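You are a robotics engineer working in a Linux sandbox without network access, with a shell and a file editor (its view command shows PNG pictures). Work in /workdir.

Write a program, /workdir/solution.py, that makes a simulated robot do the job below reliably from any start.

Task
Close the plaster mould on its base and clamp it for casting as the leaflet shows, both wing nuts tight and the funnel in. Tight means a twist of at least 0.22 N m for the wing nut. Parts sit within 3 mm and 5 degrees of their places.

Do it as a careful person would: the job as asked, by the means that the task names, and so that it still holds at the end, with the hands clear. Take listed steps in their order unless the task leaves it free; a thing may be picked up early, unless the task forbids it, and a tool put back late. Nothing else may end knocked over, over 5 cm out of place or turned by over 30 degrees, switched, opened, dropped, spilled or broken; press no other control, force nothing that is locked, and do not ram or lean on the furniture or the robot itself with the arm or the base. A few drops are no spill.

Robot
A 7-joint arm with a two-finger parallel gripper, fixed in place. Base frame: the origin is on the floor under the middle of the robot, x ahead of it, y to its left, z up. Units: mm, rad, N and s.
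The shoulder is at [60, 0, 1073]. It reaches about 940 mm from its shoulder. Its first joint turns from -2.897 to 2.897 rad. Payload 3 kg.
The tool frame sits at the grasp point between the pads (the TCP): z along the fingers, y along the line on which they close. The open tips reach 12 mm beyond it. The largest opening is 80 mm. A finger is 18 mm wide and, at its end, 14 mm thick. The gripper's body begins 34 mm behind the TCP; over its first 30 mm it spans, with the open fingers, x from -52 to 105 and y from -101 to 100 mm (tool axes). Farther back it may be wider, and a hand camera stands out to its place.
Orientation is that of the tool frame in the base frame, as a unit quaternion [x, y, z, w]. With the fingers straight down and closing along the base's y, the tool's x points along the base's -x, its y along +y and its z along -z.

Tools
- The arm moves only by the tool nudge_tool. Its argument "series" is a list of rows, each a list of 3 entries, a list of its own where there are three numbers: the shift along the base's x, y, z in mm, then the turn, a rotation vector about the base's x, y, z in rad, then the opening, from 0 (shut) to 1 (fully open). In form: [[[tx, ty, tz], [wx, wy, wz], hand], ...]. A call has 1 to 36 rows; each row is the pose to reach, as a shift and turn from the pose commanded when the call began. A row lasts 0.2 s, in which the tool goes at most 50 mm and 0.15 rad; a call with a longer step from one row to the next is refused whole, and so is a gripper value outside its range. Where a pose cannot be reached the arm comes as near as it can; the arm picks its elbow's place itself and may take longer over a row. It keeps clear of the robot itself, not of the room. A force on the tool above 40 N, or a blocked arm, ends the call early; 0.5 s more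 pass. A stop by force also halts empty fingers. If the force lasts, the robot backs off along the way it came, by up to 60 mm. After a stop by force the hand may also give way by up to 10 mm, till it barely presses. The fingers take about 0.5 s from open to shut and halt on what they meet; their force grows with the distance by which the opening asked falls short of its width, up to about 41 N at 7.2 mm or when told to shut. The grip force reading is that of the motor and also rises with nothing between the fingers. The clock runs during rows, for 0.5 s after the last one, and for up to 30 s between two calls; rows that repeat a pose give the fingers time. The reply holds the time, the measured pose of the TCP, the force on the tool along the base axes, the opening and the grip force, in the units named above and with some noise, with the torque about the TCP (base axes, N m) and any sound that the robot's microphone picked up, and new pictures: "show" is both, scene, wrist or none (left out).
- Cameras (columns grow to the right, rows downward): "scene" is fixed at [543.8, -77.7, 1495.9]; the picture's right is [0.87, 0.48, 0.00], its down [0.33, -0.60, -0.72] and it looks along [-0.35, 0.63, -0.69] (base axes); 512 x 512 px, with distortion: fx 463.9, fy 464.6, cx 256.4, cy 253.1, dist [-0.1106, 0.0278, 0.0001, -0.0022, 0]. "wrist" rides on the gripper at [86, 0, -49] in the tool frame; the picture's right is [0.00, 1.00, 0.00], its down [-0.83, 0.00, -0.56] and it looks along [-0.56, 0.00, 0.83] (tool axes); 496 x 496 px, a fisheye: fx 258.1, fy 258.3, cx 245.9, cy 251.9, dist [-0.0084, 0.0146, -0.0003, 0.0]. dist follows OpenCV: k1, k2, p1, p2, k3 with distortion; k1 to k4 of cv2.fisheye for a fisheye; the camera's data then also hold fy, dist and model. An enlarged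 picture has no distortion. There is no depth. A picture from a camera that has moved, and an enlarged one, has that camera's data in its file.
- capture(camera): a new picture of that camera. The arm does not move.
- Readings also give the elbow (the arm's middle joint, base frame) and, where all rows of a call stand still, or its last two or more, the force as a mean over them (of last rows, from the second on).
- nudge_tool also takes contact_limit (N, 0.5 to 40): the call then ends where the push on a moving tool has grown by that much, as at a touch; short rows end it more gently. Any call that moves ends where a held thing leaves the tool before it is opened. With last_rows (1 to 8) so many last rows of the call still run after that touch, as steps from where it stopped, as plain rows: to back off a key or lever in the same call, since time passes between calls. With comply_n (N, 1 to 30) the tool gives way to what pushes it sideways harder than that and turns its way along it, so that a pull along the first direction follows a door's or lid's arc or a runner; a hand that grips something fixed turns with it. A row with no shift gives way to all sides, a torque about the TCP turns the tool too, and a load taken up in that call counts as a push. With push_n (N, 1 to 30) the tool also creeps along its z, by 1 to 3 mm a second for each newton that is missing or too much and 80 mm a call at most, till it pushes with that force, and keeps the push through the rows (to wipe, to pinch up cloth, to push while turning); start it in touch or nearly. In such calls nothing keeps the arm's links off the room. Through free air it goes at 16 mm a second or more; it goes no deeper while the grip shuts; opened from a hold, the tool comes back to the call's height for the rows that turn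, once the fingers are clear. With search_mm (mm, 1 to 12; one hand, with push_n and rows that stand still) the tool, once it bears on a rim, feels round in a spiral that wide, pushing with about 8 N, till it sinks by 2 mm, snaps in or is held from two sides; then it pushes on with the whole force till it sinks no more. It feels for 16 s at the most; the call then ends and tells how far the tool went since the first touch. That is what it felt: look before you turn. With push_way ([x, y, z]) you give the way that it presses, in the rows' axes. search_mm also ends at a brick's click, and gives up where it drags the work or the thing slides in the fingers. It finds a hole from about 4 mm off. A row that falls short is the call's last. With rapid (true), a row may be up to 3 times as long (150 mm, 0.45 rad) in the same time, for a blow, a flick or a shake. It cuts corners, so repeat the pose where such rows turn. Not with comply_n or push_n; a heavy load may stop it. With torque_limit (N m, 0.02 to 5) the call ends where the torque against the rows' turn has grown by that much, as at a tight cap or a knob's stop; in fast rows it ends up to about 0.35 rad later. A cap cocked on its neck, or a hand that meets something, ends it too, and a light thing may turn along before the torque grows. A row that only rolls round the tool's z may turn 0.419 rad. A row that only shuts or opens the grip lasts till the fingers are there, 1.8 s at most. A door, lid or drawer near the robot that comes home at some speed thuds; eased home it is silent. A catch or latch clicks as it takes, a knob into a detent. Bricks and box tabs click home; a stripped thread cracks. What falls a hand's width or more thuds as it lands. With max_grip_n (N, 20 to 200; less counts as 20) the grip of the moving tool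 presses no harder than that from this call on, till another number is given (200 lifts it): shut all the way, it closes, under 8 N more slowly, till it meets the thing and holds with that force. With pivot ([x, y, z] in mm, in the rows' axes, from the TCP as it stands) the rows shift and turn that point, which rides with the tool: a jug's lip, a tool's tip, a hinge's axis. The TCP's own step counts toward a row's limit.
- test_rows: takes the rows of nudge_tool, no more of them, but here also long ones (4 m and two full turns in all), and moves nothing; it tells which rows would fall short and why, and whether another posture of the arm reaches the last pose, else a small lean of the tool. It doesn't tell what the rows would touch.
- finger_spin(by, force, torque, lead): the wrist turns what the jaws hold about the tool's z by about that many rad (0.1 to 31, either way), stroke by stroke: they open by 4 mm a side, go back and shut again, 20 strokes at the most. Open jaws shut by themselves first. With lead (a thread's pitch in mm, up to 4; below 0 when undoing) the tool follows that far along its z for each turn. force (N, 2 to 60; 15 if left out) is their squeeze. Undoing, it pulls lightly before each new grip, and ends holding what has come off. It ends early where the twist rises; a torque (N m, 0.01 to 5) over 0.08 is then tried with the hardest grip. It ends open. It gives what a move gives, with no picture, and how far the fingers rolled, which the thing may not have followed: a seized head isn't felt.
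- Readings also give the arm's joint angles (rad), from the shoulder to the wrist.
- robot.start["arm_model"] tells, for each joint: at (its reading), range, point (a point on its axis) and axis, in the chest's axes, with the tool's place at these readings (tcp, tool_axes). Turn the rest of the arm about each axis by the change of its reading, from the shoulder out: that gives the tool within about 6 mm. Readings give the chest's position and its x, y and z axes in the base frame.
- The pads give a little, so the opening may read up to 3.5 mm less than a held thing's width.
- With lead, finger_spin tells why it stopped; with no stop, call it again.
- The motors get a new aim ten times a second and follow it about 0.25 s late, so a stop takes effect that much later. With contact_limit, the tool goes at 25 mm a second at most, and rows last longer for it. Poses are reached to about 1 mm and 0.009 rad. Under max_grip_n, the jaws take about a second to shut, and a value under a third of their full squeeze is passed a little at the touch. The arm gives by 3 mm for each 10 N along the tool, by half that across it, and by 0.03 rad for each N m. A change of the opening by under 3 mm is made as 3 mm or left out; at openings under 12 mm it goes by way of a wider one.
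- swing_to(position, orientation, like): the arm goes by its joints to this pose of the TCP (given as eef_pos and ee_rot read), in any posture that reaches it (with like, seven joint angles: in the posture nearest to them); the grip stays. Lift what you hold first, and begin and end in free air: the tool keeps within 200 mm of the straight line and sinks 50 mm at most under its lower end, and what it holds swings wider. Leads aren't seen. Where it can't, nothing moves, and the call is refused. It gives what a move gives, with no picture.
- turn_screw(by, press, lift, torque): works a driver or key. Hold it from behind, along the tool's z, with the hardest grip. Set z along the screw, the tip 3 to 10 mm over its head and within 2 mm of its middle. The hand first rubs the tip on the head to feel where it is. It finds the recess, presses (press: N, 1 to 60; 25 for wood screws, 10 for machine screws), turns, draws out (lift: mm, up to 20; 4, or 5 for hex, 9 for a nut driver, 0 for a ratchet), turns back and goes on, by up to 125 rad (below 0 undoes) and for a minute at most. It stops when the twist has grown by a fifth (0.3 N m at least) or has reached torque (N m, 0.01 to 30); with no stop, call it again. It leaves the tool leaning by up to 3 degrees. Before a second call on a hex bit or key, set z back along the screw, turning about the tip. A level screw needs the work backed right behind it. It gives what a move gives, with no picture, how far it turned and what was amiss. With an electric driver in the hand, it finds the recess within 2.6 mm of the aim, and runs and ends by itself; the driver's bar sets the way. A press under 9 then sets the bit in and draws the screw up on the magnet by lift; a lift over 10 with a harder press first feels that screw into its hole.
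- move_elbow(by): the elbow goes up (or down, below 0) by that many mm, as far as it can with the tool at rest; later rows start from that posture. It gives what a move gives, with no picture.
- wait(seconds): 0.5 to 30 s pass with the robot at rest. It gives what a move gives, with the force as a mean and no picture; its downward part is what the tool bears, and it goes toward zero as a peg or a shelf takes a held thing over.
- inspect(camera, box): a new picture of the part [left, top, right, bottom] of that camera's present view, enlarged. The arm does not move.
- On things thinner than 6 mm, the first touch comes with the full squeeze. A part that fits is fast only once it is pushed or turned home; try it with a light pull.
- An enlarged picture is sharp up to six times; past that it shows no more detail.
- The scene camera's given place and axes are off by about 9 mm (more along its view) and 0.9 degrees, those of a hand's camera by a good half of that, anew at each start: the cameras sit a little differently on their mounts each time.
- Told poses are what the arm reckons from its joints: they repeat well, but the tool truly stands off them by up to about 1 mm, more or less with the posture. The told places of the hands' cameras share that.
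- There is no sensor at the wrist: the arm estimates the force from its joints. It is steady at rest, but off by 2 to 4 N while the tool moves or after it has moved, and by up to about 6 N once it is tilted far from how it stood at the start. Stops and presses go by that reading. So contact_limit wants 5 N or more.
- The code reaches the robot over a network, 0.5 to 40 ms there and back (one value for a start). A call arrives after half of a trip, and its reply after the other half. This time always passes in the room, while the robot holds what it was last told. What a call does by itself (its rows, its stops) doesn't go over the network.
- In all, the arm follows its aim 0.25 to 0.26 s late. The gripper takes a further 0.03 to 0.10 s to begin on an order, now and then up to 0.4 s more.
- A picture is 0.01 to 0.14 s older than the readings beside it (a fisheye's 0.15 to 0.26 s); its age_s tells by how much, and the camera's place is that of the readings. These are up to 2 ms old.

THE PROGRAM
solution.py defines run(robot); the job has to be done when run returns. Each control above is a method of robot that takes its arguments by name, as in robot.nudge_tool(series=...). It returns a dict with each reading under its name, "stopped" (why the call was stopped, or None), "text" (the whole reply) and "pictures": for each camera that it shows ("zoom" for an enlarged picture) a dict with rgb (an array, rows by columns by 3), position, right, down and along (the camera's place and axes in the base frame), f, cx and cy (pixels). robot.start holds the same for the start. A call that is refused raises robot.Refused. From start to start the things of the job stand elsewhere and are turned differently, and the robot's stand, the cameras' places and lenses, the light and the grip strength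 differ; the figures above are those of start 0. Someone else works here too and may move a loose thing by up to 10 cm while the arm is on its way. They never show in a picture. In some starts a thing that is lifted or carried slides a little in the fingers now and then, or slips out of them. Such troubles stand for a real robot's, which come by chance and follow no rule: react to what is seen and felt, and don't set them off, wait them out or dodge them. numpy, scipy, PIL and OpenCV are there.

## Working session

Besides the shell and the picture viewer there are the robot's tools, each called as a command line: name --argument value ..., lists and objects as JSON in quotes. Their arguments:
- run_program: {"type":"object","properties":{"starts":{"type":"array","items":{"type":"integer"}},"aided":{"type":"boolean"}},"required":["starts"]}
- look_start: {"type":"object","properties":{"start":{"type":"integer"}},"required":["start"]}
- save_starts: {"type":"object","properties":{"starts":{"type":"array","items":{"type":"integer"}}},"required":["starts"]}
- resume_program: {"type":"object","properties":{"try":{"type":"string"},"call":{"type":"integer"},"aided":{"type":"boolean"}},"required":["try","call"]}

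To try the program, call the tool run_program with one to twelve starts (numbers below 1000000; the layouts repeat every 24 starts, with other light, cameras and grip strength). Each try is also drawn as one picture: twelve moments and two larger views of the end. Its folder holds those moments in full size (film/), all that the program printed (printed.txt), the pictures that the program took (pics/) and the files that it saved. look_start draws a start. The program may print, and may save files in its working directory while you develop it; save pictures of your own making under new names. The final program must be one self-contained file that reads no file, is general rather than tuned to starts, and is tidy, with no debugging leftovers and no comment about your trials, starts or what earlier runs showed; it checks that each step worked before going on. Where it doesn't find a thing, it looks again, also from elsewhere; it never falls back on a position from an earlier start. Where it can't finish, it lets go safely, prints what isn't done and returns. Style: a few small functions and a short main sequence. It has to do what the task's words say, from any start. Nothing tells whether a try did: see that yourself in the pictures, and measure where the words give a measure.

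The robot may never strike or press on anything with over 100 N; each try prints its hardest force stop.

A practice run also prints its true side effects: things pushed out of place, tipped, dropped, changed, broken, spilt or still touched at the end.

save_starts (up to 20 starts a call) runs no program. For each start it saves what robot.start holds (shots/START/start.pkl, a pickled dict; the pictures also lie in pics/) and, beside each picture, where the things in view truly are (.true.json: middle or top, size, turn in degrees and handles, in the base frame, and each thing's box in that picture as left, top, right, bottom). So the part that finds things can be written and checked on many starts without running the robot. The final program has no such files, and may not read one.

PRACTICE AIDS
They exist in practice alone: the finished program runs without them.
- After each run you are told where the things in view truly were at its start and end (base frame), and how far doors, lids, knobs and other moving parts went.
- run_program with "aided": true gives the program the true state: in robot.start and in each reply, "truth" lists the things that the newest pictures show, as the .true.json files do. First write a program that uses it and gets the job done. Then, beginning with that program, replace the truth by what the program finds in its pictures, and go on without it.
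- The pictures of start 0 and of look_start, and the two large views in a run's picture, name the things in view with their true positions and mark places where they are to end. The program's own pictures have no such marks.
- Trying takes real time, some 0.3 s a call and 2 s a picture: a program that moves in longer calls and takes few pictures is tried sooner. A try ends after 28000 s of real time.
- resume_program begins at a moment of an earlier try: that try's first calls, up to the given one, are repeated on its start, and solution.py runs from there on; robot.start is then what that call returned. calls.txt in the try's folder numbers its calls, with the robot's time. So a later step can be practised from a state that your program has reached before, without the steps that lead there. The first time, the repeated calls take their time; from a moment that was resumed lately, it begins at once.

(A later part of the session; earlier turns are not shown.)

run_program --starts '[480,482,484,486,488,490,492,494,496,498,500,502]'

```text
start 480: the program ran to its end; ended at 968 s after 454 calls; force stops 0; side effects: none; picture: runs/057_start480/film.png
truly, at the start (base frame, mm): plaster foot plug middle [211.0, 754.0, 761.0], turned 126.0 degrees; plaster mould half middle [134.0, 823.0, 802.0], turned -173.0 degrees; plaster mould half middle [542.0, 385.0, 802.0], turned 162.0 degrees; mould yoke middle [319.0, 344.0, 773.0], turned -7.0 degrees; mould yoke middle [403.0, 405.0, 773.0], turned 25.0 degrees; plaster collar middle [-13.0, 642.0, 763.0], turned 72.0 degrees; clamp bar middle [139.0, 497.0, 758.0], turned -46.0 degrees; slip funnel middle [51.0, 730.0, 788.0], turned 148.0 degrees; wing nut middle [104.0, 697.0, 791.0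], turned 58.0 degrees; wing nut middle [144.0, 671.0, 791.0], turned 58.0 degrees; casting base middle [255.0, 566.0, 835.0], turned -45.0 degrees; funnel rest middle [94.0, 703.0, 768.0], turned -32.0 degrees
truly, at the end (base frame, mm): plaster mould half middle [241.0, 553.0, 820.0], turned 135.0 degrees; plaster mould half middle [267.0, 579.0, 820.0], turned -45.0 degrees; mould yoke middle [283.0, 537.0, 864.0], turned -45.0 degrees; mould yoke middle [226.0, 596.0, 864.0], turned -45.0 degrees; plaster collar middle [255.0, 566.0, 881.0], turned -3.0 degrees; clamp bar middle [254.0, 566.0, 902.0], turned -45.0 degrees; slip funnel middle [255.0, 565.0, 918.0], turned 134.0 degrees; wing nut middle [200.0, 621.0, 921.0], turned -94.0 degrees; wing nut middle [310.0, 510.0, 921.0], turned -97.0 degrees; casting base middle [255.0, 566.0, 835.0], turned -45.0 degrees; funnel rest middle [94.0, 704.0, 768.0], turned -32.0 degrees; leaflet middle [471.0, 782.0, 883.0], turned -45.0 degrees
truly, parts that move: spares box back clip turns from 0 (shut) to 120 (open) degrees: 0 at the start, 0 to 0 on the way, 0 at the end
The mould is closed and clamped, and the funnel is in.

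start 482: the program ran to its end; ended at 934 s after 435 calls; force stops 0; side effects: none; picture: runs/057_start482/film.png
truly, at the start (base frame, mm): plaster foot plug middle [437.0, 655.0, 761.0], turned 164.0 degrees; plaster mould half middle [226.0, 834.0, 802.0], turned 44.0 degrees; plaster mould half middle [518.0, 478.0, 802.0], turned -64.0 degrees; mould yoke middle [493.0, 294.0, 773.0], turned -86.0 degrees; mould yoke middle [431.0, 390.0, 773.0], turned 33.0 degrees; plaster collar middle [181.0, 521.0, 763.0], turned 145.0 degrees; clamp bar middle [293.0, 383.0, 758.0], turned -50.0 degrees; slip funnel middle [114.0, 750.0, 788.0], turned 125.0 degrees; wing nut middle [150.0, 700.0, 791.0], turned 35.0 degrees; wing nut middle [178.0, 661.0, 791.0], turned 35.0 degrees; red picture tile middle [587.0, 141.0, 757.0], turned 140.0 degrees; blue picture tile middle [651.0, 212.0, 757.0], turned -140.0 degrees; casting base middle [325.0, 566.0, 835.0], turned -45.0 degrees
truly, at the end (base frame, mm): plaster mould half middle [338.0, 579.0, 820.0], turned -45.0 degrees; plaster mould half middle [312.0, 553.0, 820.0], turned 135.0 degrees; mould yoke middle [354.0, 538.0, 864.0], turned 134.0 degrees; mould yoke middle [297.0, 595.0, 864.0], turned -46.0 degrees; plaster collar middle [326.0, 566.0, 881.0], turned 25.0 degrees; clamp bar middle [326.0, 566.0, 902.0], turned -45.0 degrees; slip funnel middle [325.0, 567.0, 918.0], turned -45.0 degrees; wing nut middle [380.0, 510.0, 921.0], turned 83.0 degrees; wing nut middle [270.0, 621.0, 921.0], turned 72.0 degrees; casting base middle [325.0, 566.0, 835.0], turned -45.0 degrees; funnel rest middle [143.0, 710.0, 768.0], turned -55.0 degrees; leaflet middle [505.0,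 824.0, 883.0], turned -45.0 degrees
truly, parts that move: spares box back clip turns from 0 (shut) to 120 (open) degrees: 0 at the start, 0 to 0 on the way, 0 at the end; rib box back clip turns from 0 (shut) to 120 (open) degrees: 0 at the start, 0 to 0 on the way, 0 at the end; tool box back clip turns from 0 (shut) to 120 (open) degrees: 0 at the start, 0 to 0 on the way, 0 at the end
The mould is closed and clamped, and the funnel is in.

start 484: the program ran to its end; ended at 1004 s after 480 calls; force stops 0; side effects: none; picture: runs/057_start484/film.png
truly, at the start (base frame, mm): plaster foot plug middle [168.0, 567.0, 761.0], turned 150.0 degrees; plaster mould half middle [235.0, 784.0, 802.0], turned -72.0 degrees; plaster mould half middle [662.0, 341.0, 802.0], turned -54.0 degrees; mould yoke middle [452.0, 352.0, 773.0], turned 14.0 degrees; mould yoke middle [577.0, 448.0, 773.0], turned 160.0 degrees; plaster collar middle [61.0, 653.0, 763.0], turned 34.0 degrees; clamp bar middle [280.0, 427.0, 758.0], turned -40.0 degrees; slip funnel middle [134.0, 729.0, 788.0], turned 142.0 degrees; wing nut middle [183.0, 691.0, 791.0], turned 52.0 degrees; wing nut middle [221.0, 661.0, 791.0], turned 52.0 degrees; casting base middle [361.0, 530.0, 835.0], turned -45.0 degrees
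truly, at the end (base frame, mm): plaster mould half middle [348.0, 518.0, 820.0], turned 134.0 degrees; plaster mould half middle [374.0, 544.0, 820.0], turned -46.0 degrees; mould yoke middle [390.0, 501.0, 864.0], turned 134.0 degrees; mould yoke middle [332.0, 560.0, 864.0], turned -46.0 degrees; plaster collar middle [361.0, 530.0, 881.0], turned -26.0 degrees; clamp bar middle [360.0, 530.0, 902.0], turned -46.0 degrees; slip funnel middle [361.0, 530.0, 918.0], turned 135.0 degrees; wing nut middle [306.0, 586.0, 921.0], turned 178.0 degrees; wing nut middle [415.0, 474.0, 921.0], turned 67.0 degrees; casting base middle [361.0, 530.0, 835.0], turned -46.0 degrees; funnel rest middle [174.0, 698.0, 768.0], turned -38.0 degrees; leaflet middle [558.0, 786.0, 883.0], turned -48.0 degrees
truly, parts that move: spares box back clip turns from 0 (shut) to 120 (open) degrees: 0 at the start, 0 to 0 on the way, 0 at the end; tool box back clip turns from 0 (shut) to 120 (open) degrees: 0 at the start, 0 to 0 on the way, 0 at the end
The mould is closed and clamped, and the funnel is in.

start 486: the program ran to its end; ended at 1071 s after 469 calls; force stops 0; side effects: none; picture: runs/057_start486/film.png
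truly, at the start (base frame, mm): plaster foot plug middle [257.0, 572.0, 761.0], turned -49.0 degrees; plaster mould half middle [299.0, 846.0, 802.0], turned 165.0 degrees; plaster mould half middle [674.0, 492.0, 802.0], turned 110.0 degrees; mould yoke middle [601.0, 365.0, 773.0], turned 135.0 degrees; mould yoke middle [504.0, 418.0, 773.0], turned 45.0 degrees; plaster collar middle [107.0, 645.0, 763.0], turned -101.0 degrees; clamp bar middle [396.0, 436.0, 758.0], turned -56.0 degrees; slip funnel middle [211.0, 732.0, 788.0], turned 134.0 degrees; wing nut middle [254.0, 687.0, 791.0], turned 44.0 degrees; wing nut middle [288.0, 653.0, 791.0], turned 44.0 degrees; red picture tile middle [693.0, 177.0, 757.0], turned 140.0 degrees; orange picture tile middle [764.0, 113.0, 757.0], turned 55.0 degrees
truly, at the end (base frame, mm): plaster mould half middle [444.0, 616.0, 820.0], turned -45.0 degrees; plaster mould half middle [418.0, 590.0, 820.0], turned 135.0 degrees; mould yoke middle [461.0, 574.0, 864.0], turned 135.0 degrees; mould yoke middle [402.0, 632.0, 864.0], turned 135.0 degrees; plaster collar middle [432.0, 602.0, 881.0], turned 64.0 degrees; clamp bar middle [432.0, 602.0, 902.0], turned -45.0 degrees; slip funnel middle [432.0, 603.0, 918.0], turned -44.0 degrees; wing nut middle [376.0, 657.0, 921.0], turned 175.0 degrees; wing nut middle [486.0, 546.0, 921.0], turned -115.0 degrees; casting base middle [431.0, 601.0, 835.0], turned -45.0 degrees; funnel rest middle [246.0, 696.0, 768.0], turned -46.0 degrees; leaflet middle [661.0, 807.0, 883.0], turned -43.0 degrees
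truly, parts that move: spares box back clip turns from 0 (shut) to 120 (open) degrees: 0 at the start, 0 to 0 on the way, 0 at the end; tool box back clip turns from 0 (shut) to 120 (open) degrees: 0 at the start, 0 to 0 on the way, 0 at the end
Trouble: the plug is not where it was.
The mould is closed and clamped, and the funnel is in.

start 488: the program ran to its end; ended at 1039 s after 493 calls; force stops 0; side effects: none; picture: runs/057_start488/film.png
truly, at the start (base frame, mm): plaster foot plug middle [211.0, 802.0, 761.0], turned 19.0 degrees; plaster mould half middle [303.0, 721.0, 802.0], turned 150.0 degrees; plaster mould half middle [513.0, 435.0, 802.0], turned -108.0 degrees; mould yoke middle [560.0, 307.0, 773.0], turned 149.0 degrees; mould yoke middle [595.0, 507.0, 773.0], turned -109.0 degrees; plaster collar middle [143.0, 579.0, 763.0], turned -97.0 degrees; clamp bar middle [285.0, 429.0, 758.0], turned -47.0 degrees; slip funnel middle [133.0, 727.0, 788.0], turned 138.0 degrees; wing nut middle [179.0, 686.0, 791.0], turned 48.0 degrees; wing nut middle [214.0, 654.0, 791.0], turned 48.0 degrees; red picture tile middle [622.0, 106.0, 757.0], turned 140.0 degrees; blue picture tile middle [686.0, 177.0, 757.0], turned -140.0 degrees; orange picture tile middle [693.0, 42.0, 757.0], turned 55.0 degrees
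truly, at the end (base frame, mm): plaster mould half middle [375.0, 543.0, 820.0], turned -45.0 degrees; plaster mould half middle [348.0, 517.0, 820.0], turned 135.0 degrees; mould yoke middle [332.0, 560.0, 864.0], turned 135.0 degrees; mould yoke middle [390.0, 502.0, 864.0], turned -44.0 degrees; plaster collar middle [362.0, 531.0, 881.0], turned -111.0 degrees; clamp bar middle [361.0, 531.0, 902.0], turned -45.0 degrees; slip funnel middle [362.0, 531.0, 918.0], turned 134.0 degrees; wing nut middle [306.0, 586.0, 921.0], turned -107.0 degrees; wing nut middle [416.0, 475.0, 921.0], turned -100.0 degrees; casting base middle [361.0, 531.0, 835.0], turned -45.0 degrees; funnel rest middle [170.0, 693.0, 768.0], turned -42.0 degrees; leaflet middle [572.0, 781.0, 883.0], turned -47.0 degrees
truly, parts that move: spares box back clip turns from 0 (shut) to 120 (open) degrees: 0 at the start, 0 to 0 on the way, 0 at the end; tool box back clip turns from 0 (shut) to 120 (open) degrees: 0 at the start, 0 to 0 on the way, 0 at the end
The mould is closed and clamped, and the funnel is in.

start 490: the program ran to its end; ended at 911 s after 435 calls; force stops 0; side effects: none; picture: runs/057_start490/film.png
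truly, at the start (base frame, mm): plaster foot plug middle [240.0, 768.0, 761.0], turned -28.0 degrees; plaster mould half middle [345.0, 700.0, 802.0], turned 70.0 degrees; plaster mould half middle [694.0, 450.0, 802.0], turned 26.0 degrees; mould yoke middle [522.0, 400.0, 773.0], turned -79.0 degrees; mould yoke middle [548.0, 234.0, 773.0], turned 76.0 degrees; plaster collar middle [105.0, 663.0, 763.0], turned -122.0 degrees; clamp bar middle [342.0, 344.0, 758.0], turned 143.0 degrees; slip funnel middle [219.0, 680.0, 788.0], turned 131.0 degrees; wing nut middle [260.0, 634.0, 791.0], turned 41.0 degrees; wing nut middle [292.0, 598.0, 791.0], turned 41.0 degrees; red picture tile middle [658.0, 71.0, 757.0], turned 140.0 degrees; blue picture tile middle [721.0, 141.0, 757.0], turned -140.0 degrees; casting base middle [396.0, 495.0, 835.0], turned -45.0 degrees; orange picture tile middle [728.0, 7.0, 757.0], turned 55.0 degrees
truly, at the end (base frame, mm): plaster mould half middle [409.0, 508.0, 820.0], turned -46.0 degrees; plaster mould half middle [382.0, 482.0, 820.0], turned 134.0 degrees; mould yoke middle [367.0, 525.0, 864.0], turned -46.0 degrees; mould yoke middle [425.0, 465.0, 864.0], turned 135.0 degrees; plaster collar middle [396.0, 496.0, 881.0], turned -137.0 degrees; clamp bar middle [396.0, 495.0, 902.0], turned 135.0 degrees; slip funnel middle [396.0, 495.0, 918.0], turned -45.0 degrees; wing nut middle [451.0, 439.0, 921.0], turned 77.0 degrees; wing nut middle [341.0, 550.0, 921.0], turned 70.0 degrees; casting base middle [396.0, 495.0, 835.0], turned -45.0 degrees; funnel rest middle [252.0, 643.0, 768.0], turned -49.0 degrees; leaflet middle [570.0, 751.0, 883.0], turned -52.0 degrees
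truly, parts that move: spares box back clip turns from 0 (shut) to 120 (open) degrees: 0 at the start, 0 to 0 on the way, 0 at the end; roller box back clip turns from 0 (shut) to 120 (open) degrees: 0 at the start, 0 to 0 on the way, 0 at the end; tool box back clip turns from 0 (shut) to 120 (open) degrees: 0 at the start, 0 to 0 on the way, 0 at the end
The mould is closed and clamped, and the funnel is in.

start 492: the program ran to its end; ended at 3226 s after 1010 calls; force stops 0; side effects: none; picture: runs/057_start492/film.png
truly, at the start (base frame, mm): plaster foot plug middle [456.0, 412.0, 761.0], turned -40.0 degrees; plaster mould half middle [314.0, 833.0, 802.0], turned -75.0 degrees; plaster mould half middle [694.0, 499.0, 802.0], turned -9.0 degrees; mould yoke middle [580.0, 545.0, 773.0], turned 117.0 degrees; mould yoke middle [541.0, 299.0, 773.0], turned 11.0 degrees; plaster collar middle [191.0, 712.0, 763.0], turned 139.0 degrees; clamp bar middle [336.0, 495.0, 758.0], turned -33.0 degrees; slip funnel middle [227.0, 789.0, 788.0], turned 138.0 degrees; wing nut middle [273.0, 748.0, 791.0], turned 48.0 degrees; wing nut middle [309.0, 715.0, 791.0], turned 48.0 degrees; casting base middle [431.0, 601.0, 835.0], turned -45.0 degrees; funnel rest middle [264.0, 756.0, 768.0], turned -42.0 degrees
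truly, at the end (base frame, mm): plaster mould half middle [444.0, 615.0, 820.0], turned -46.0 degrees; plaster mould half middle [417.0, 589.0, 820.0], turned 134.0 degrees; mould yoke middle [402.0, 630.0, 864.0], turned -46.0 degrees; mould yoke middle [460.0, 573.0, 864.0], turned -45.0 degrees; plaster collar middle [431.0, 601.0, 881.0], turned 78.0 degrees; clamp bar middle [432.0, 602.0, 902.0], turned -46.0 degrees; slip funnel middle [227.0, 789.0, 788.0], turned 139.0 degrees; wing nut middle [377.0, 657.0, 921.0], turned 73.0 degrees; wing nut middle [486.0, 545.0, 921.0], turned 64.0 degrees; blue picture tile middle [757.0, 247.0, 757.0], turned -140.0 degrees; red picture tile middle [693.0, 177.0, 757.0], turned 140.0 degrees; yellow picture tile middle [891.0, 240.0, 757.0], turned 125.0 degrees; orange picture tile middle [764.0, 113.0, 757.0], turned 55.0 degrees; spares box back clip middle [919.0, 523.0, 836.0], turned to 0.0 degrees (shut 0.0, open 120.0); leaflet middle [1138.0, 247.0, 883.0], turned -45.0 degrees
truly, parts that move: spares box back clip turns from 0 (shut) to 120 (open) degrees: 0 at the start, 0 to 0 on the way, 0 at the end
Trouble: the part slipped out of the fingers.
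Trouble: the part slipped out of the fingers.
Trouble: the funnel is not found.
Trouble: the funnel is not found.
Trouble: the funnel is not found.
Trouble: the funnel is not found.
Trouble: the funnel is not found.
Trouble: the funnel is not found.
Trouble: the funnel is not found.
Trouble: the funnel is not found.
Trouble: the funnel is not found.
Trouble: the funnel is not found.
Not done: funnel

start 494: the program ran to its end; ended at 959 s after 460 calls; force stops 0; side effects: none; picture: runs/057_start494/film.png
truly, at the start (base frame, mm): plaster foot plug middle [61.0, 585.0, 761.0], turned 160.0 degrees; plaster mould half middle [422.0, 607.0, 802.0], turned -49.0 degrees; plaster mould half middle [420.0, 475.0, 802.0], turned -79.0 degrees; mould yoke middle [310.0, 371.0, 773.0], turned 152.0 degrees; mould yoke middle [221.0, 337.0, 773.0], turned -132.0 degrees; plaster collar middle [-29.0, 643.0, 763.0], turned 130.0 degrees; clamp bar middle [170.0, 453.0, 758.0], turned -45.0 degrees; slip funnel middle [36.0, 737.0, 788.0], turned 140.0 degrees; wing nut middle [84.0, 697.0, 791.0], turned 50.0 degrees; wing nut middle [121.0, 666.0, 791.0], turned 50.0 degrees; blue picture tile middle [580.0, 212.0, 757.0], turned -140.0 degrees; red picture tile middle [516.0, 141.0, 757.0], turned 140.0 degrees; casting base middle [255.0, 566.0, 835.0], turned -45.0 degrees; spares box back clip middle [742.0, 487.0, 836.0], turned to 0.0 degrees (shut 0.0, open 120.0)
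truly, at the end (base frame, mm): plaster mould half middle [269.0, 580.0, 820.0], turned -45.0 degrees; plaster mould half middle [241.0, 553.0, 820.0], turned 134.0 degrees; mould yoke middle [284.0, 537.0, 864.0], turned -45.0 degrees; mould yoke middle [226.0, 596.0, 864.0], turned 134.0 degrees; plaster collar middle [255.0, 567.0, 881.0], turned 84.0 degrees; clamp bar middle [254.0, 566.0, 902.0], turned -45.0 degrees; slip funnel middle [255.0, 567.0, 918.0], turned 135.0 degrees; wing nut middle [200.0, 621.0, 921.0], turned 85.0 degrees; wing nut middle [309.0, 510.0, 921.0], turned -95.0 degrees; casting base middle [254.0, 566.0, 835.0], turned -45.0 degrees; funnel rest middle [75.0, 705.0, 768.0], turned -40.0 degrees; leaflet middle [491.0, 762.0, 883.0], turned -46.0 degrees
truly, parts that move: spares box back clip turns from 0 (shut) to 120 (open) degrees: 0 at the start, 0 to 0 on the way, 0 at the end
The mould is closed and clamped, and the funnel is in.

start 496: the program ran to its end; ended at 1014 s after 462 calls; force stops 0; side effects: none; picture: runs/057_start496/film.png
truly, at the start (base frame, mm): plaster foot plug middle [397.0, 785.0, 761.0], turned -106.0 degrees; plaster mould half middle [282.0, 801.0, 802.0], turned -150.0 degrees; plaster mould half middle [569.0, 553.0, 802.0], turned 55.0 degrees; mould yoke middle [344.0, 415.0, 773.0], turned -131.0 degrees; mould yoke middle [453.0, 438.0, 773.0], turned 28.0 degrees; plaster collar middle [121.0, 651.0, 763.0], turned 178.0 degrees; clamp bar middle [566.0, 326.0, 758.0], turned 16.0 degrees; slip funnel middle [132.0, 786.0, 788.0], turned 144.0 degrees; wing nut middle [182.0, 750.0, 791.0], turned 54.0 degrees; wing nut middle [221.0, 721.0, 791.0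], turned 54.0 degrees; casting base middle [361.0, 601.0, 835.0], turned -45.0 degrees; funnel rest middle [173.0, 757.0, 768.0], turned -36.0 degrees
truly, at the end (base frame, mm): plaster mould half middle [375.0, 614.0, 820.0], turned -45.0 degrees; plaster mould half middle [348.0, 588.0, 820.0], turned 135.0 degrees; mould yoke middle [333.0, 631.0, 864.0], turned -45.0 degrees; mould yoke middle [390.0, 573.0, 864.0], turned 135.0 degrees; plaster collar middle [361.0, 601.0, 881.0], turned 88.0 degrees; clamp bar middle [360.0, 602.0, 902.0], turned -45.0 degrees; slip funnel middle [360.0, 602.0, 918.0], turned 135.0 degrees; wing nut middle [306.0, 656.0, 921.0], turned 74.0 degrees; wing nut middle [416.0, 546.0, 921.0], turned 65.0 degrees; casting base middle [361.0, 601.0, 835.0], turned -45.0 degrees; funnel rest middle [173.0, 757.0, 768.0], turned -36.0 degrees; leaflet middle [566.0, 847.0, 883.0], turned -48.0 degrees
truly, parts that move: spares box back clip turns from 0 (shut) to 120 (open) degrees: 0 at the start, 0 to 0 on the way, 0 at the end
The mould is closed and clamped, and the funnel is in.

start 498: the program ran to its end; ended at 1155 s after 524 calls; force stops 0; side effects: none; picture: runs/057_start498/film.png
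truly, at the start (base frame, mm): plaster foot plug middle [216.0, 679.0, 761.0], turned -134.0 degrees; plaster mould half middle [338.0, 849.0, 802.0], turned -168.0 degrees; plaster mould half middle [572.0, 548.0, 802.0], turned -127.0 degrees; mould yoke middle [518.0, 458.0, 773.0], turned 54.0 degrees; mould yoke middle [437.0, 395.0, 773.0], turned -68.0 degrees; plaster collar middle [101.0, 745.0, 763.0], turned -3.0 degrees; clamp bar middle [292.0, 541.0, 758.0], turned 150.0 degrees; slip funnel middle [193.0, 812.0, 788.0], turned 147.0 degrees; wing nut middle [245.0, 778.0, 791.0], turned 57.0 degrees; wing nut middle [285.0, 752.0, 791.0], turned 57.0 degrees; casting base middle [396.0, 636.0, 835.0], turned -45.0 degrees; funnel rest middle [235.0, 784.0, 768.0], turned -33.0 degrees
truly, at the end (base frame, mm): plaster mould half middle [383.0, 623.0, 820.0], turned 135.0 degrees; plaster mould half middle [409.0, 649.0, 820.0], turned -45.0 degrees; mould yoke middle [425.0, 607.0, 864.0], turned 136.0 degrees; mould yoke middle [366.0, 665.0, 864.0], turned -45.0 degrees; plaster collar middle [397.0, 636.0, 881.0], turned -49.0 degrees; clamp bar middle [395.0, 635.0, 902.0], turned 134.0 degrees; slip funnel middle [396.0, 636.0, 918.0], turned 132.0 degrees; wing nut middle [341.0, 692.0, 921.0], turned -102.0 degrees; wing nut middle [450.0, 580.0, 921.0], turned -101.0 degrees; casting base middle [396.0, 636.0, 835.0], turned -46.0 degrees; funnel rest middle [235.0, 784.0, 768.0], turned -33.0 degrees; leaflet middle [598.0, 908.0, 883.0], turned -50.0 degrees
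truly, parts that move: spares box back clip turns from 0 (shut) to 120 (open) degrees: 0 at the start, 0 to 0 on the way, 0 at the end
Trouble: the part slipped out of the fingers.
The mould is closed and clamped, and the funnel is in.

start 500: the program ran to its end; ended at 924 s after 426 calls; force stops 0; side effects: none; picture: runs/057_start500/film.png
truly, at the start (base frame, mm): plaster foot plug middle [134.0, 559.0, 761.0], turned 58.0 degrees; plaster mould half middle [237.0, 762.0, 802.0], turned -43.0 degrees; plaster mould half middle [464.0, 476.0, 802.0], turned -152.0 degrees; mould yoke middle [494.0, 293.0, 773.0], turned 64.0 degrees; mould yoke middle [369.0, 327.0, 773.0], turned 48.0 degrees; plaster collar middle [24.0, 683.0, 763.0], turned 152.0 degrees; clamp bar middle [249.0, 458.0, 758.0], turned -46.0 degrees; slip funnel middle [112.0, 772.0, 788.0], turned 120.0 degrees; wing nut middle [142.0, 718.0, 791.0], turned 30.0 degrees; wing nut middle [166.0, 676.0, 791.0], turned 30.0 degrees; casting base middle [325.0, 566.0, 835.0], turned -45.0 degrees
truly, at the end (base frame, mm): plaster mould half middle [312.0, 553.0, 820.0], turned 135.0 degrees; plaster mould half middle [339.0, 580.0, 820.0], turned -45.0 degrees; mould yoke middle [354.0, 537.0, 864.0], turned 135.0 degrees; mould yoke middle [297.0, 595.0, 864.0], turned 135.0 degrees; plaster collar middle [325.0, 566.0, 881.0], turned 122.0 degrees; clamp bar middle [325.0, 567.0, 902.0], turned -45.0 degrees; slip funnel middle [326.0, 566.0, 918.0], turned -45.0 degrees; wing nut middle [270.0, 621.0, 921.0], turned -173.0 degrees; wing nut middle [380.0, 511.0, 921.0], turned 84.0 degrees; casting base middle [325.0, 566.0, 835.0], turned -45.0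 degrees; leaflet middle [466.0, 770.0, 883.0], turned -48.0 degrees; funnel rest middle [137.0, 728.0, 768.0], turned -60.0 degrees
truly, parts that move: spares box back clip turns from 0 (shut) to 120 (open) degrees: 0 at the start, 0 to 0 on the way, 0 at the end; tool box back clip turns from 0 (shut) to 120 (open) degrees: 0 at the start, 0 to 0 on the way, 0 at the end
The mould is closed and clamped, and the funnel is in.

start 502: the program ran to its end; ended at 1273 s after 533 calls; force stops 0; side effects: none; picture: runs/057_start502/film.png
truly, at the start (base frame, mm): plaster foot plug middle [880.0, 341.0, 761.0], turned -175.0 degrees; plaster mould half middle [873.0, 134.0, 802.0], turned 100.0 degrees; plaster mould half middle [844.0, -70.0, 802.0], turned -109.0 degrees; mould yoke middle [755.0, -181.0, 773.0], turned -92.0 degrees; mould yoke middle [652.0, -50.0, 773.0], turned -5.0 degrees; plaster collar middle [621.0, 314.0, 763.0], turned 23.0 degrees; clamp bar middle [592.0, 156.0, 758.0], turned -86.0 degrees; slip funnel middle [739.0, 420.0, 788.0], turned 90.0 degrees; wing nut middle [739.0, 358.0, 791.0], turned 0.0 degrees; wing nut middle [739.0, 310.0, 791.0], turned 0.0 degrees
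truly, at the end (base frame, mm): plaster mould half middle [749.0, 120.0, 820.0], turned -90.0 degrees; plaster mould half middle [712.0, 120.0, 820.0], turned 90.0 degrees; mould yoke middle [730.0, 79.0, 864.0], turned -90.0 degrees; mould yoke middle [731.0, 160.0, 864.0], turned -91.0 degrees; plaster collar middle [731.0, 120.0, 881.0], turned -37.0 degrees; clamp bar middle [731.0, 120.0, 902.0], turned -90.0 degrees; slip funnel middle [730.0, 120.0, 918.0], turned -92.0 degrees; wing nut middle [730.0, 198.0, 921.0], turned 26.0 degrees; wing nut middle [729.0, 42.0, 921.0], turned 39.0 degrees; casting base middle [730.0, 120.0, 835.0], turned -90.0 degrees; leaflet middle [1024.0, 126.0, 883.0], turned -90.0 degrees; funnel rest middle [739.0, 370.0, 768.0], turned -90.0 degrees
truly, parts that move: spares box back clip turns from 0 (shut) to 120 (open) degrees: 0 at the start, 0 to 0 on the way, 0 at the end; tool box back clip turns from 0 (shut) to 120 (open) degrees: 0 at the start, 0 to 0 on the way, 0 at the end
Trouble: the part slipped out of the fingers.
The mould is closed and clamped, and the funnel is in.
```

View /workdir/runs/057_start492/film.png

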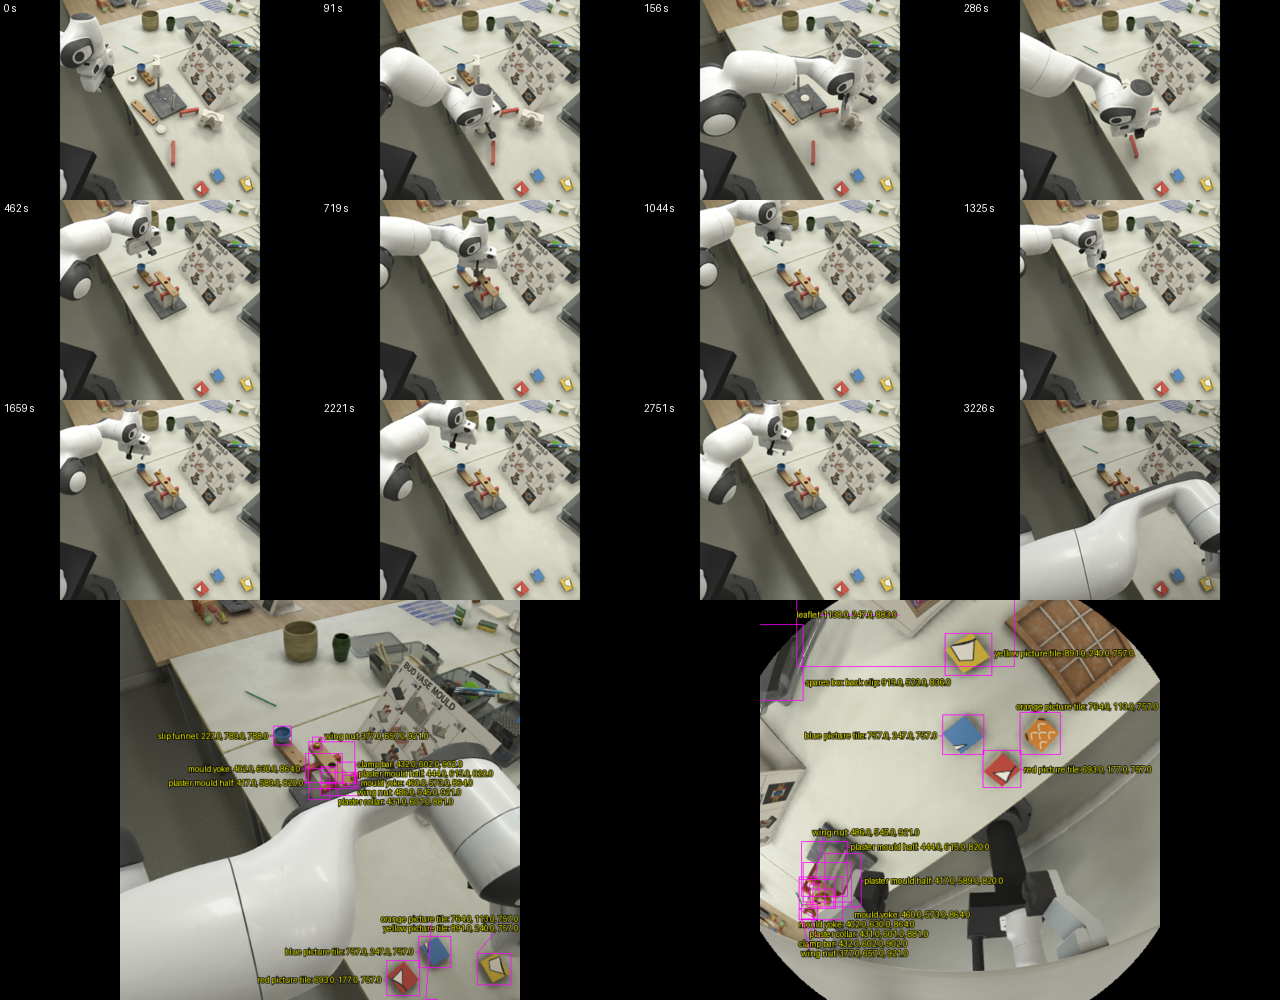

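```bash
cd /workdir && ls runs/057_start492 && wc -l runs/057_start492/calls.txt && ls runs/057_start492/pics | wc -l && head -5 runs/057_start492/calls.txt | cut -c1-250 && cat runs/057_start492/printed.txt && cat seg.sh shots.sh rs.sh last.sh devlog.py
```

```text
calls.txt
film
film.png
pics
printed.txt
solution.py
1010 runs/057_start492/calls.txt
766
1 9.1 s nudge_tool
2 11.6 s nudge_tool
3 11.7 s capture
4 19.9 s nudge_tool
5 20.0 s inspect
Trouble: the part slipped out of the fingers.
Trouble: the part slipped out of the fingers.
Trouble: the funnel is not found.
Trouble: the funnel is not found.
Trouble: the funnel is not found.
Trouble: the funnel is not found.
Trouble: the funnel is not found.
Trouble: the funnel is not found.
Trouble: the funnel is not found.
Trouble: the funnel is not found.
Trouble: the funnel is not found.
Trouble: the funnel is not found.
Not done: funnel
#!/bin/bash
# seg.sh RUN from to
awk -v a=$2 -v b=$3 'match($0,/^\[[0-9]+\]/){n=substr($0,2,RLENGTH-2)+0; if(n>=a&&n<=b)print substr($0,1,150)}' /workdir/runs/$1/dbg.txt
#!/bin/bash
# shots.sh RUN from to cols scale
cd /workdir; python3 mont.py v/a.png ${4:-4} ${5:-0.75} $(ls runs/$1/dbg_*.jpg | awk -F'dbg_' -v a=$2 -v b=$3 '{n=substr($2,1,3)+0; if(n>=a&&n<=b)print}')
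#!/bin/bash
# rs.sh RUN CALL steps-left-to-stop cap [drops dict]
cd /workdir
cat > x3.py <<X
CAP = $4
DROPS.update(${5:-{\}})
def trial(robot):
    cell = restore(robot, STATE)
    persist(lambda cell: advance(cell) or len(steps_left(cell)) <= $3, cell, 10); print(len(steps_left(cell)), 'left')
_print = lambda *a: None
X
python3 mkres.py $1 $2 x3.py && ./build.sh dev res.py
#!/bin/bash
cd /workdir; date; r=$(ls -t runs | head -1); echo $r; grep -v "\] fit \|measure base.*  $\|reach 160" runs/$r/dbg.txt | cut -c1-150 | head -${1:-50}


# ---- development only
import time as _time
class Logged:
    def __init__(s, robot):
        s._r = robot; s.start = robot.start; s.Refused = robot.Refused; s.log = [('start', {}, robot.start)]; s.states = {}
    def __getattr__(s, name):
        f = getattr(s._r, name)
        def g(**k):
            s.states[len(s.log) - 1 + _R[1]] = _state()
            if len(s.log) > globals().get('CAP', 1000): raise SystemExit('cap')
            r = f(**k); s.log.append((name, k, r))
            if r.get('stopped') and 'as was asked' not in r['stopped']: dbg('   stopped:', str(r['stopped'])[:70], 'F', r.get('ft_force'), 'Mz', r['moment'][2], r['eef_pos'])
            return r
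        return g
    def save(s):
        import pickle
        out = []
        for n, k, r in s.log:
            r = dict(r)
            r['pictures'] = {c: {**p, 'rgb': None} for c, p in (r.get('pictures') or {}).items()}
            out.append((n, k, r))
        pickle.dump(out, open('log.pkl', 'wb'))
        s.states[len(s.log) - 1 + _R[1]] = _state(); pickle.dump(s.states, open('states.pkl', 'wb'))
_C = [None]
_init = Cell.__init__
def _ini(s, robot): _init(s, robot); _C[0] = s
Cell.__init__ = _ini
def _state():
    c = _C[0]
    if c is None: return None
    return dict(things=[(t.kind.name, 'arm' if t.carrier is c.arm else 'base' if t.carrier else None, t.place.tolist(), {'step': t.step and t.step.name}) for t in c.things], last_seen=None if c.last_seen is None else c.last_seen.tolist(),
                mount=c.mount.tolist(), told_mount=c.told_mount.tolist(), white=None if c.white is None else c.white.tolist(), aim=c.arm.aim.tolist(), opening=float(c.arm.opening),
                lens={k: np.asarray(v).tolist() for k, v in c.lens.items() if k != 'rgb'}, shoulder=c.arm.shoulder.tolist())
def restore(robot, S):
    c = Cell.__new__(Cell); a = Arm.__new__(Arm); a.robot = c.robot = robot; c.arm = a
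    a.note(robot.wait(seconds=0.5)); a.aim, a.opening, a.shoulder = np.array(S['aim']), S['opening'], np.array(S['shoulder'])
    c.lens, c.mount, c.told_mount, c.white = S['lens'], np.array(S['mount']), np.array(S['told_mount']), np.array(S['white'])
    kinds = {k.name: k for k in globals().values() if isinstance(k, Kind)}
    c.things = [Thing(kinds[n], np.array(p)) for n, _, p, _ in S['things']]; c.base = c.things[0]
    for t, (_, car, _, more) in zip(c.things, S['things']): t.carrier = {'arm': a, 'base': c.base, None: None}[car]; t.step = next((x for x in STEPS if x.name == more['step']), None)
    c.snags = []; c.last_seen = np.array(S.get('last_seen') or a.pose[:3, 3])
    _C[0] = c
    return c
_R = [None]; _lines = []; _shots = []
np.set_printoptions(precision=1, suppress=True, linewidth=160)
def dbg(*a):
    _lines.append(f'[{len(_R[0].log) - 1 + _R[1]}] ' + ' '.join(str(x) for x in a))
def rel(cell, T):
    D = inv(cell.base.pose) @ T if cell.base else T
    return f'{D[:3, 3]} yaw {heading(D) / DEG:.1f} tilt {tilt(D) / DEG:.1f}'
def _draw(view, items):
    im = view.data['rgb'].copy()
    for shape, T in items:
        Tc = inv(view.camera) @ T
        for u, v in view.pixels(apply(Tc, view.visible_edges(shape, Tc)[:, :3])):
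            cv2.circle(im, (int(round(u * 16)), int(round(v * 16))), 13, (255, 0, 255), -1, cv2.LINE_AA, 4)
    return im
def shot(view, shape, T, label):
    im = _draw(view, [(shape, T)]); n = len(_R[0].log) - 1 + _R[1]
    cv2.putText(im, f'{n} {label}', (4, 18), 0, .6, (255, 0, 0), 2)
    cv2.imwrite(f'dbg_{n:03d}_{len(_shots):03d}.jpg', im[..., ::-1]); _shots.append(n)
_refine, _fits = refine, []
def refine(*a, **k):
    r = _refine(*a, **k); _fits.append(r); return r
_bf, _measure, _quiet = Cell.best_fit, Cell.measure, [False]
def best_fit(s, views, kind, *a, **k):
    r = _bf(s, views, kind, *a, **k)
    if not _quiet[0]:
        dbg('fit', kind.name, len(views), f'{r[1]:.2f}', rel(s, r[0]) if r[0] is not None else '', 'LOW' if r[1] < CERTAIN else '')
        if r[0] is not None and len(views) < 3: shot(views[-1], kind.shape, r[0], f'{kind.name} {r[1]:.2f}')
    return r
_fa = fit_anyhow
def fit_anyhow(cell, views, kind, point, reach):
    _quiet[0] = True; _fits.clear(); t = _time.process_time(); R = _fa(cell, views, kind, point, reach); _quiet[0] = False; r = (R + [(None, 0)])[0]; reach = reach[0]
    rival = [f[1] for f in sorted(_fits, key=lambda f: -f[1]) if r[0] is not None and (norm(apply(f[0], kind.shape.middle) - apply(r[0], kind.shape.middle)) > 6 or f[0][:3, 2] @ r[0][:3, 2] < .95)]
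    dbg('ANYHOW', kind.name, len(views), f'reach {reach:.0f} score {r[1]:.2f}', f'next {rival[0]:.2f}' if rival else '', rel(cell, r[0]) if r[0] is not None else '', f'{_time.process_time() - t:.0f}s', _truth(cell, kind, r[0]))
    if r[0] is not None: shot(views[-1], kind.shape, r[0], f'any {kind.name} {r[1]:.2f}')
    return R
def _truth(cell, kind, T):
    for n, k, r in _R[0].log[::-1][:6]:
        c = [t for t in r.get('truth') or [] if kind.name.split()[-1] in t['name'] and 'rest' not in t['name']]
        if c and T is not None:
            m = apply(T, kind.shape.middle); t = min(c, key=lambda t: norm(t['centre'] - m)); return f"| true off {m - t['centre']} tilt {t['tilt']}"
    return ''
def measure(s, views, thing, *a, **k):
    _fits.clear(); before = thing.pose; r = _measure(s, views, thing, *a, **k); T, sc = _fits[-1]
    D = inv(before) @ T
    dbg('measure', thing.kind.name, 'held' if thing.carrier is s.arm else '', f'{sc:.2f}', 'by', D[:3, 3], turn_of(D) / DEG, rel(s, T) if thing is not s.base and thing.carrier is not s.arm else '', '' if r else 'FAILED')
    if thing is not s.base or sc < .6: shot(views[-1], thing.kind.shape, T, f'{thing.kind.name} {sc:.2f}')
    return r
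Cell.best_fit, Cell.measure = best_fit, measure
_mg, _fit, _sup = measure_grasp, fit, []
def fit(*a, **k):
    r = _fit(*a, **k); _sup.append(r[1]); return r
def measure_grasp(cell, views, thing):
    P = thing.place; _sup.clear(); r = _mg(cell, views, thing); D = thing.place @ inv(P)
    dbg('grasp', thing.kind.name, D[:3, 3], turn_of(D) / DEG, f'{max(_sup):.2f} w', cell.arm.width, '' if r else 'FAILED'); shot(views[-1], thing.kind.shape, thing.pose, 'grasp'); return r
_pu, _lo, _pd = pick_up, lower, put_down
def pick_up(cell, thing, g):
    A = thing.pose @ g.start
    dbg('PICK', thing.kind.name, f'cost {g.cost:.1f} lean {apart(g.start, g.tool)[1]:.0f} w {g.width}', rel(cell, A @ DOWN), 'room %.0f' % cell.room(A, g.opening, [thing], (), [g.swing] if g.swing else RAISED), 'spare %.0f twist %.0f swing %.0f' % (cell.arm.posture(A, g.swing)[0], cell.arm.twist(A) / DEG, g.swing / DEG))
    return _pu(cell, thing, g)
def put_down(cell, thing, goal):
    A = goal @ inv(thing.place); dbg('PUT', thing.kind.name, rel(cell, goal), 'tool', rel(cell, A @ DOWN), 'room %.0f' % cell.room(A, cell.arm.width + 14, [thing])); return _pd(cell, thing, goal)
def lower(arm, tool, press):
    r = _lo(arm, tool, press); dbg('lower', r, arm.pose[:3, 3] - tool[:3, 3], _R[0].log[-1][2]['ft_force']); return r
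# drops set off on purpose, to test the recovery: DROPS = {kind name: count}
DROPS, _follow, _rng = {}, Arm.follow, np.random.default_rng()
def follow(s, poses, **limits):
    held = _C[0].held() if _C[0] else []
    if held and not s.opening and len(poses) > 6 and not limits and DROPS.get(held[0].kind.name, 0) > 0 and _rng.random() < globals().get('CHANCE', 1):
        DROPS[held[0].kind.name] -= 1; k = int(_rng.integers(1, min(len(poses) - 2, 33))); rows = poses[:k + 2]
        series = [[(T[:3, 3] - s.aim[:3, 3]).tolist(), turn_of(T @ inv(s.aim)).tolist(), 0.0 if i < k else min(1.0, (s.width + 16) / 80)] for i, T in enumerate(rows)]
        s.note(s.robot.nudge_tool(series=series)); s.aim = s.pose if s.stop else rows[-1]; _follow(s, [s.aim] * 3)
        dbg('DROP', held[0].kind.name, f'row {k} of {len(poses)}', rel(_C[0], held[0].pose), 'w', s.width); raise Trouble('the part slipped out of the fingers')
    r = _follow(s, poses, **limits)
    if 'short' in s.stop: dbg('   stopped: fell short', [l for l in _R[0].log[-1][2]['text'].split('\n') if 'reach' in l])
    return r
Arm.follow = follow
_print = print
def print(*a): _print(*a); dbg('PRINT', *a)
_run = run
def run(robot):
    import traceback, pickle
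    robot = Logged(robot); _R[:] = [robot, globals().get('FROM', 0)]; t0 = _time.process_time()
    try: globals().get('trial', _run)(robot)
    except BaseException: _print(traceback.format_exc()[-90:]); dbg(traceback.format_exc())
    robot.save(); dbg(f'cpu {_time.process_time() - t0:.0f}')
    open('dbg.txt', 'w').write('\n'.join(_lines) + '\n')
```

```bash
cd /workdir && ls runs/057_start492/pics | sed -n '300,420p' | tr '\n' ' '; echo; awk '$1>=480 && $1<=620' runs/057_start492/calls.txt | tr '\n' ';' | cut -c1-5000; cat mont.py
```

```text
445_zoom.png 451_zoom.json 451_zoom.png 457_zoom.json 457_zoom.png 464_zoom.json 464_zoom.png 470_zoom.json 470_zoom.png 477_zoom.json 477_zoom.png 483_zoom.json 483_zoom.png 489_zoom.json 489_zoom.png 495_zoom.json 495_zoom.png 498_zoom.json 498_zoom.png 504_zoom.json 504_zoom.png 510_zoom.json 510_zoom.png 514_zoom.json 514_zoom.png 515_zoom.json 515_zoom.png 524_wrist.json 524_wrist.png 526_wrist.json 526_wrist.png 529_wrist.json 529_wrist.png 532_zoom.json 532_zoom.png 534_zoom.json 534_zoom.png 536_zoom.json 536_zoom.png 538_zoom.json 538_zoom.png 540_zoom.json 540_zoom.png 542_zoom.json 542_zoom.png 545_zoom.json 545_zoom.png 547_zoom.json 547_zoom.png 549_zoom.json 549_zoom.png 552_wrist.json 552_wrist.png 554_wrist.json 554_wrist.png 556_wrist.json 556_wrist.png 558_wrist.json 558_wrist.png 560_wrist.json 560_wrist.png 562_zoom.json 562_zoom.png 565_zoom.json 565_zoom.png 567_zoom.json 567_zoom.png 569_zoom.json 569_zoom.png 571_zoom.json 571_zoom.png 573_zoom.json 573_zoom.png 575_zoom.json 575_zoom.png 577_zoom.json 577_zoom.png 579_zoom.json 579_zoom.png 582_wrist.json 582_wrist.png 584_wrist.json 584_wrist.png 586_wrist.json 586_wrist.png 589_zoom.json 589_zoom.png 591_zoom.json 591_zoom.png 593_zoom.json 593_zoom.png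 595_zoom.json 595_zoom.png 597_zoom.json 597_zoom.png 599_zoom.json 599_zoom.png 602_zoom.json 602_zoom.png 604_zoom.json 604_zoom.png 606_zoom.json 606_zoom.png 608_wrist.json 608_wrist.png 610_wrist.json 610_wrist.png 612_wrist.json 612_wrist.png 614_wrist.json 614_wrist.png 616_wrist.json 616_wrist.png 618_zoom.json 618_zoom.png 620_zoom.json 620_zoom.png 622_zoom.json 622_zoom.png 625_zoom.json 625_zoom.png 
480 1044.5 s capture;481 1057.8 s nudge_tool;482 1059.2 s nudge_tool;483 1059.2 s inspect;484 1062.8 s nudge_tool;485 1062.9 s inspect;486 1066.5 s nudge_tool;487 1066.6 s inspect;488 1082.6 s nudge_tool;489 1082.6 s inspect;490 1086.3 s nudge_tool;491 1086.3 s inspect;492 1090.0 s nudge_tool;493 1090.0 s inspect;494 1107.9 s nudge_tool;495 1107.9 s inspect;496 1114.0 s nudge_tool;497 1114.1 s inspect;498 1117.7 s nudge_tool;499 1117.8 s inspect;500 1136.2 s nudge_tool;501 1137.1 s nudge_tool;502 1137.1 s capture;503 1139.7 s nudge_tool;504 1139.8 s capture;505 1144.0 s nudge_tool;506 1144.0 s capture;507 1147.8 s nudge_tool;508 1147.9 s capture;509 1151.7 s nudge_tool;510 1151.8 s capture;511 1162.7 s nudge_tool;512 1162.7 s inspect;513 1166.3 s nudge_tool;514 1166.4 s inspect;515 1170.0 s nudge_tool;516 1170.1 s inspect;517 1188.8 s nudge_tool;518 1188.9 s inspect;519 1192.5 s nudge_tool;520 1192.5 s inspect;521 1196.2 s nudge_tool;522 1196.2 s inspect;523 1216.3 s nudge_tool;524 1216.3 s inspect;525 1220.0 s nudge_tool;526 1220.0 s inspect;527 1223.7 s nudge_tool;528 1223.7 s inspect;529 1244.3 s nudge_tool;530 1244.3 s capture;531 1250.4 s nudge_tool;532 1250.5 s capture;533 1254.1 s nudge_tool;534 1254.1 s capture;535 1267.5 s nudge_tool;536 1268.9 s nudge_tool;537 1268.9 s inspect;538 1272.6 s nudge_tool;539 1272.6 s inspect;540 1276.3 s nudge_tool;541 1276.3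 s inspect;542 1296.7 s nudge_tool;543 1296.7 s inspect;544 1300.4 s nudge_tool;545 1300.4 s inspect;546 1304.0 s nudge_tool;547 1304.1 s inspect;548 1324.5 s nudge_tool;549 1324.6 s inspect;550 1329.1 s nudge_tool;551 1329.1 s inspect;552 1332.8 s nudge_tool;553 1332.8 s inspect;554 1353.4 s nudge_tool;555 1353.5 s capture;556 1356.0 s nudge_tool;557 1356.1 s capture;558 1360.3 s nudge_tool;559 1360.3 s capture;560 1364.2 s nudge_tool;561 1364.2 s capture;562 1368.1 s nudge_tool;563 1368.1 s capture;564 1379.1 s nudge_tool;565 1379.2 s inspect;566 1382.8 s nudge_tool;567 1382.8 s inspect;568 1386.5 s nudge_tool;569 1386.5 s inspect;570 1407.7 s nudge_tool;571 1407.7 s inspect;572 1411.3 s nudge_tool;573 1411.4 s inspect;574 1415.0 s nudge_tool;575 1415.1 s inspect;576 1437.0 s nudge_tool;577 1437.8 s nudge_tool;578 1437.8 s inspect;579 1441.4 s nudge_tool;580 1441.5 s inspect;581 1446.8 s nudge_tool;582 1446.8 s inspect;583 1466.7 s nudge_tool;584 1466.7 s capture;585 1472.8 s nudge_tool;586 1472.8 s capture;587 1476.5 s nudge_tool;588 1476.5 s capture;589 1489.8 s nudge_tool;590 1491.2 s nudge_tool;591 1491.2 s inspect;592 1494.9 s nudge_tool;593 1495.0 s inspect;594 1498.6 s nudge_tool;595 1498.6 s inspect;596 1519.4 s nudge_tool;597 1519.5 s inspect;598 1523.1 s nudge_tool;599 1523.2 s inspect;600 1526.8 s nudge_tool;601 1526.8 s inspect;602 1544.0 s nudge_tool;603 1544.0 s inspect;604 1547.7 s nudge_tool;605 1547.7 s inspect;606 1551.4 s nudge_tool;607 1551.5 s inspect;608 1572.7 s nudge_tool;609 1573.6 s nudge_tool;610 1573.6 s capture;611 1576.2 s nudge_tool;612 1576.3 s capture;613 1580.5 s nudge_tool;614 1580.5 s capture;615 1584.4 s nudge_tool;616 1584.4 s capture;617 1588.3 s nudge_tool;618 1588.3 s capture;619 1599.5 s nudge_tool;620 1599.5 s inspect;
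import sys
from PIL import Image
def mont(files, out, cols=2, scale=1.0):
    ims=[Image.open(f).convert('RGB') for f in files]
    if scale!=1: ims=[i.resize((int(i.width*scale),int(i.height*scale)),Image.LANCZOS) for i in ims]
    w=max(i.width for i in ims);h=max(i.height for i in ims)
    rows=(len(ims)+cols-1)//cols
    M=Image.new('RGB',(w*cols,h*rows))
    for k,i in enumerate(ims): M.paste(i,((k%cols)*w,(k//cols)*h))
    M.save(out)
if __name__=='__main__':
    mont(sys.argv[4:],sys.argv[1],int(sys.argv[2]),float(sys.argv[3]))
```

```bash
cd /workdir && awk '$1>=425 && $1<=482' runs/057_start492/calls.txt | tr '\n' ';' | cut -c1-3000; echo; ls runs/057_start492/pics/*.png | sed -n '160,182p'; python3 mont.py v/a.png 5 0.55 $(ls runs/057_start492/pics/*.png | sed -n '160,179p')
```

```text
425 921.5 s nudge_tool;426 928.5 s nudge_tool;427 929.6 s nudge_tool;428 930.9 s nudge_tool;429 938.1 s nudge_tool;430 938.2 s inspect;431 940.2 s nudge_tool;432 947.2 s nudge_tool;433 948.3 s nudge_tool;434 949.6 s nudge_tool;435 956.5 s nudge_tool;436 956.5 s inspect;437 958.8 s nudge_tool;438 965.9 s nudge_tool;439 967.0 s nudge_tool;440 968.4 s nudge_tool;441 970.3 s nudge_tool;442 970.4 s inspect;443 972.6 s nudge_tool;444 974.9 s nudge_tool;445 976.0 s nudge_tool;446 977.3 s nudge_tool;447 984.3 s nudge_tool;448 984.3 s inspect;449 990.1 s nudge_tool;450 990.2 s inspect;451 992.2 s nudge_tool;452 994.5 s nudge_tool;453 995.6 s nudge_tool;454 996.9 s nudge_tool;455 999.1 s nudge_tool;456 999.1 s inspect;457 1001.2 s nudge_tool;458 1003.9 s nudge_tool;459 1005.0 s nudge_tool;460 1006.3 s nudge_tool;461 1008.3 s nudge_tool;462 1008.3 s inspect;463 1013.6 s nudge_tool;464 1014.5 s move_elbow;465 1015.8 s nudge_tool;466 1015.8 s inspect;467 1016.5 s inspect;468 1018.4 s nudge_tool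;469 1020.4 s nudge_tool;470 1021.7 s nudge_tool;471 1023.3 s nudge_tool;472 1024.4 s nudge_tool;473 1025.6 s nudge_tool;474 1033.5 s nudge_tool;475 1034.7 s nudge_tool;476 1034.7 s capture;477 1040.8 s nudge_tool;478 1040.8 s capture;479 1044.5 s nudge_tool;480 1044.5 s capture;481 1057.8 s nudge_tool;482 1059.2 s nudge_tool;

runs/057_start492/pics/504_zoom.png
runs/057_start492/pics/510_zoom.png
runs/057_start492/pics/514_zoom.png
runs/057_start492/pics/515_zoom.png
runs/057_start492/pics/524_wrist.png
runs/057_start492/pics/526_wrist.png
runs/057_start492/pics/529_wrist.png
runs/057_start492/pics/532_zoom.png
runs/057_start492/pics/534_zoom.png
runs/057_start492/pics/536_zoom.png
runs/057_start492/pics/538_zoom.png
runs/057_start492/pics/540_zoom.png
runs/057_start492/pics/542_zoom.png
runs/057_start492/pics/545_zoom.png
runs/057_start492/pics/547_zoom.png
runs/057_start492/pics/549_zoom.png
runs/057_start492/pics/552_wrist.png
runs/057_start492/pics/554_wrist.png
runs/057_start492/pics/556_wrist.png
runs/057_start492/pics/558_wrist.png
runs/057_start492/pics/560_wrist.png
runs/057_start492/pics/562_zoom.png
runs/057_start492/pics/565_zoom.png
```

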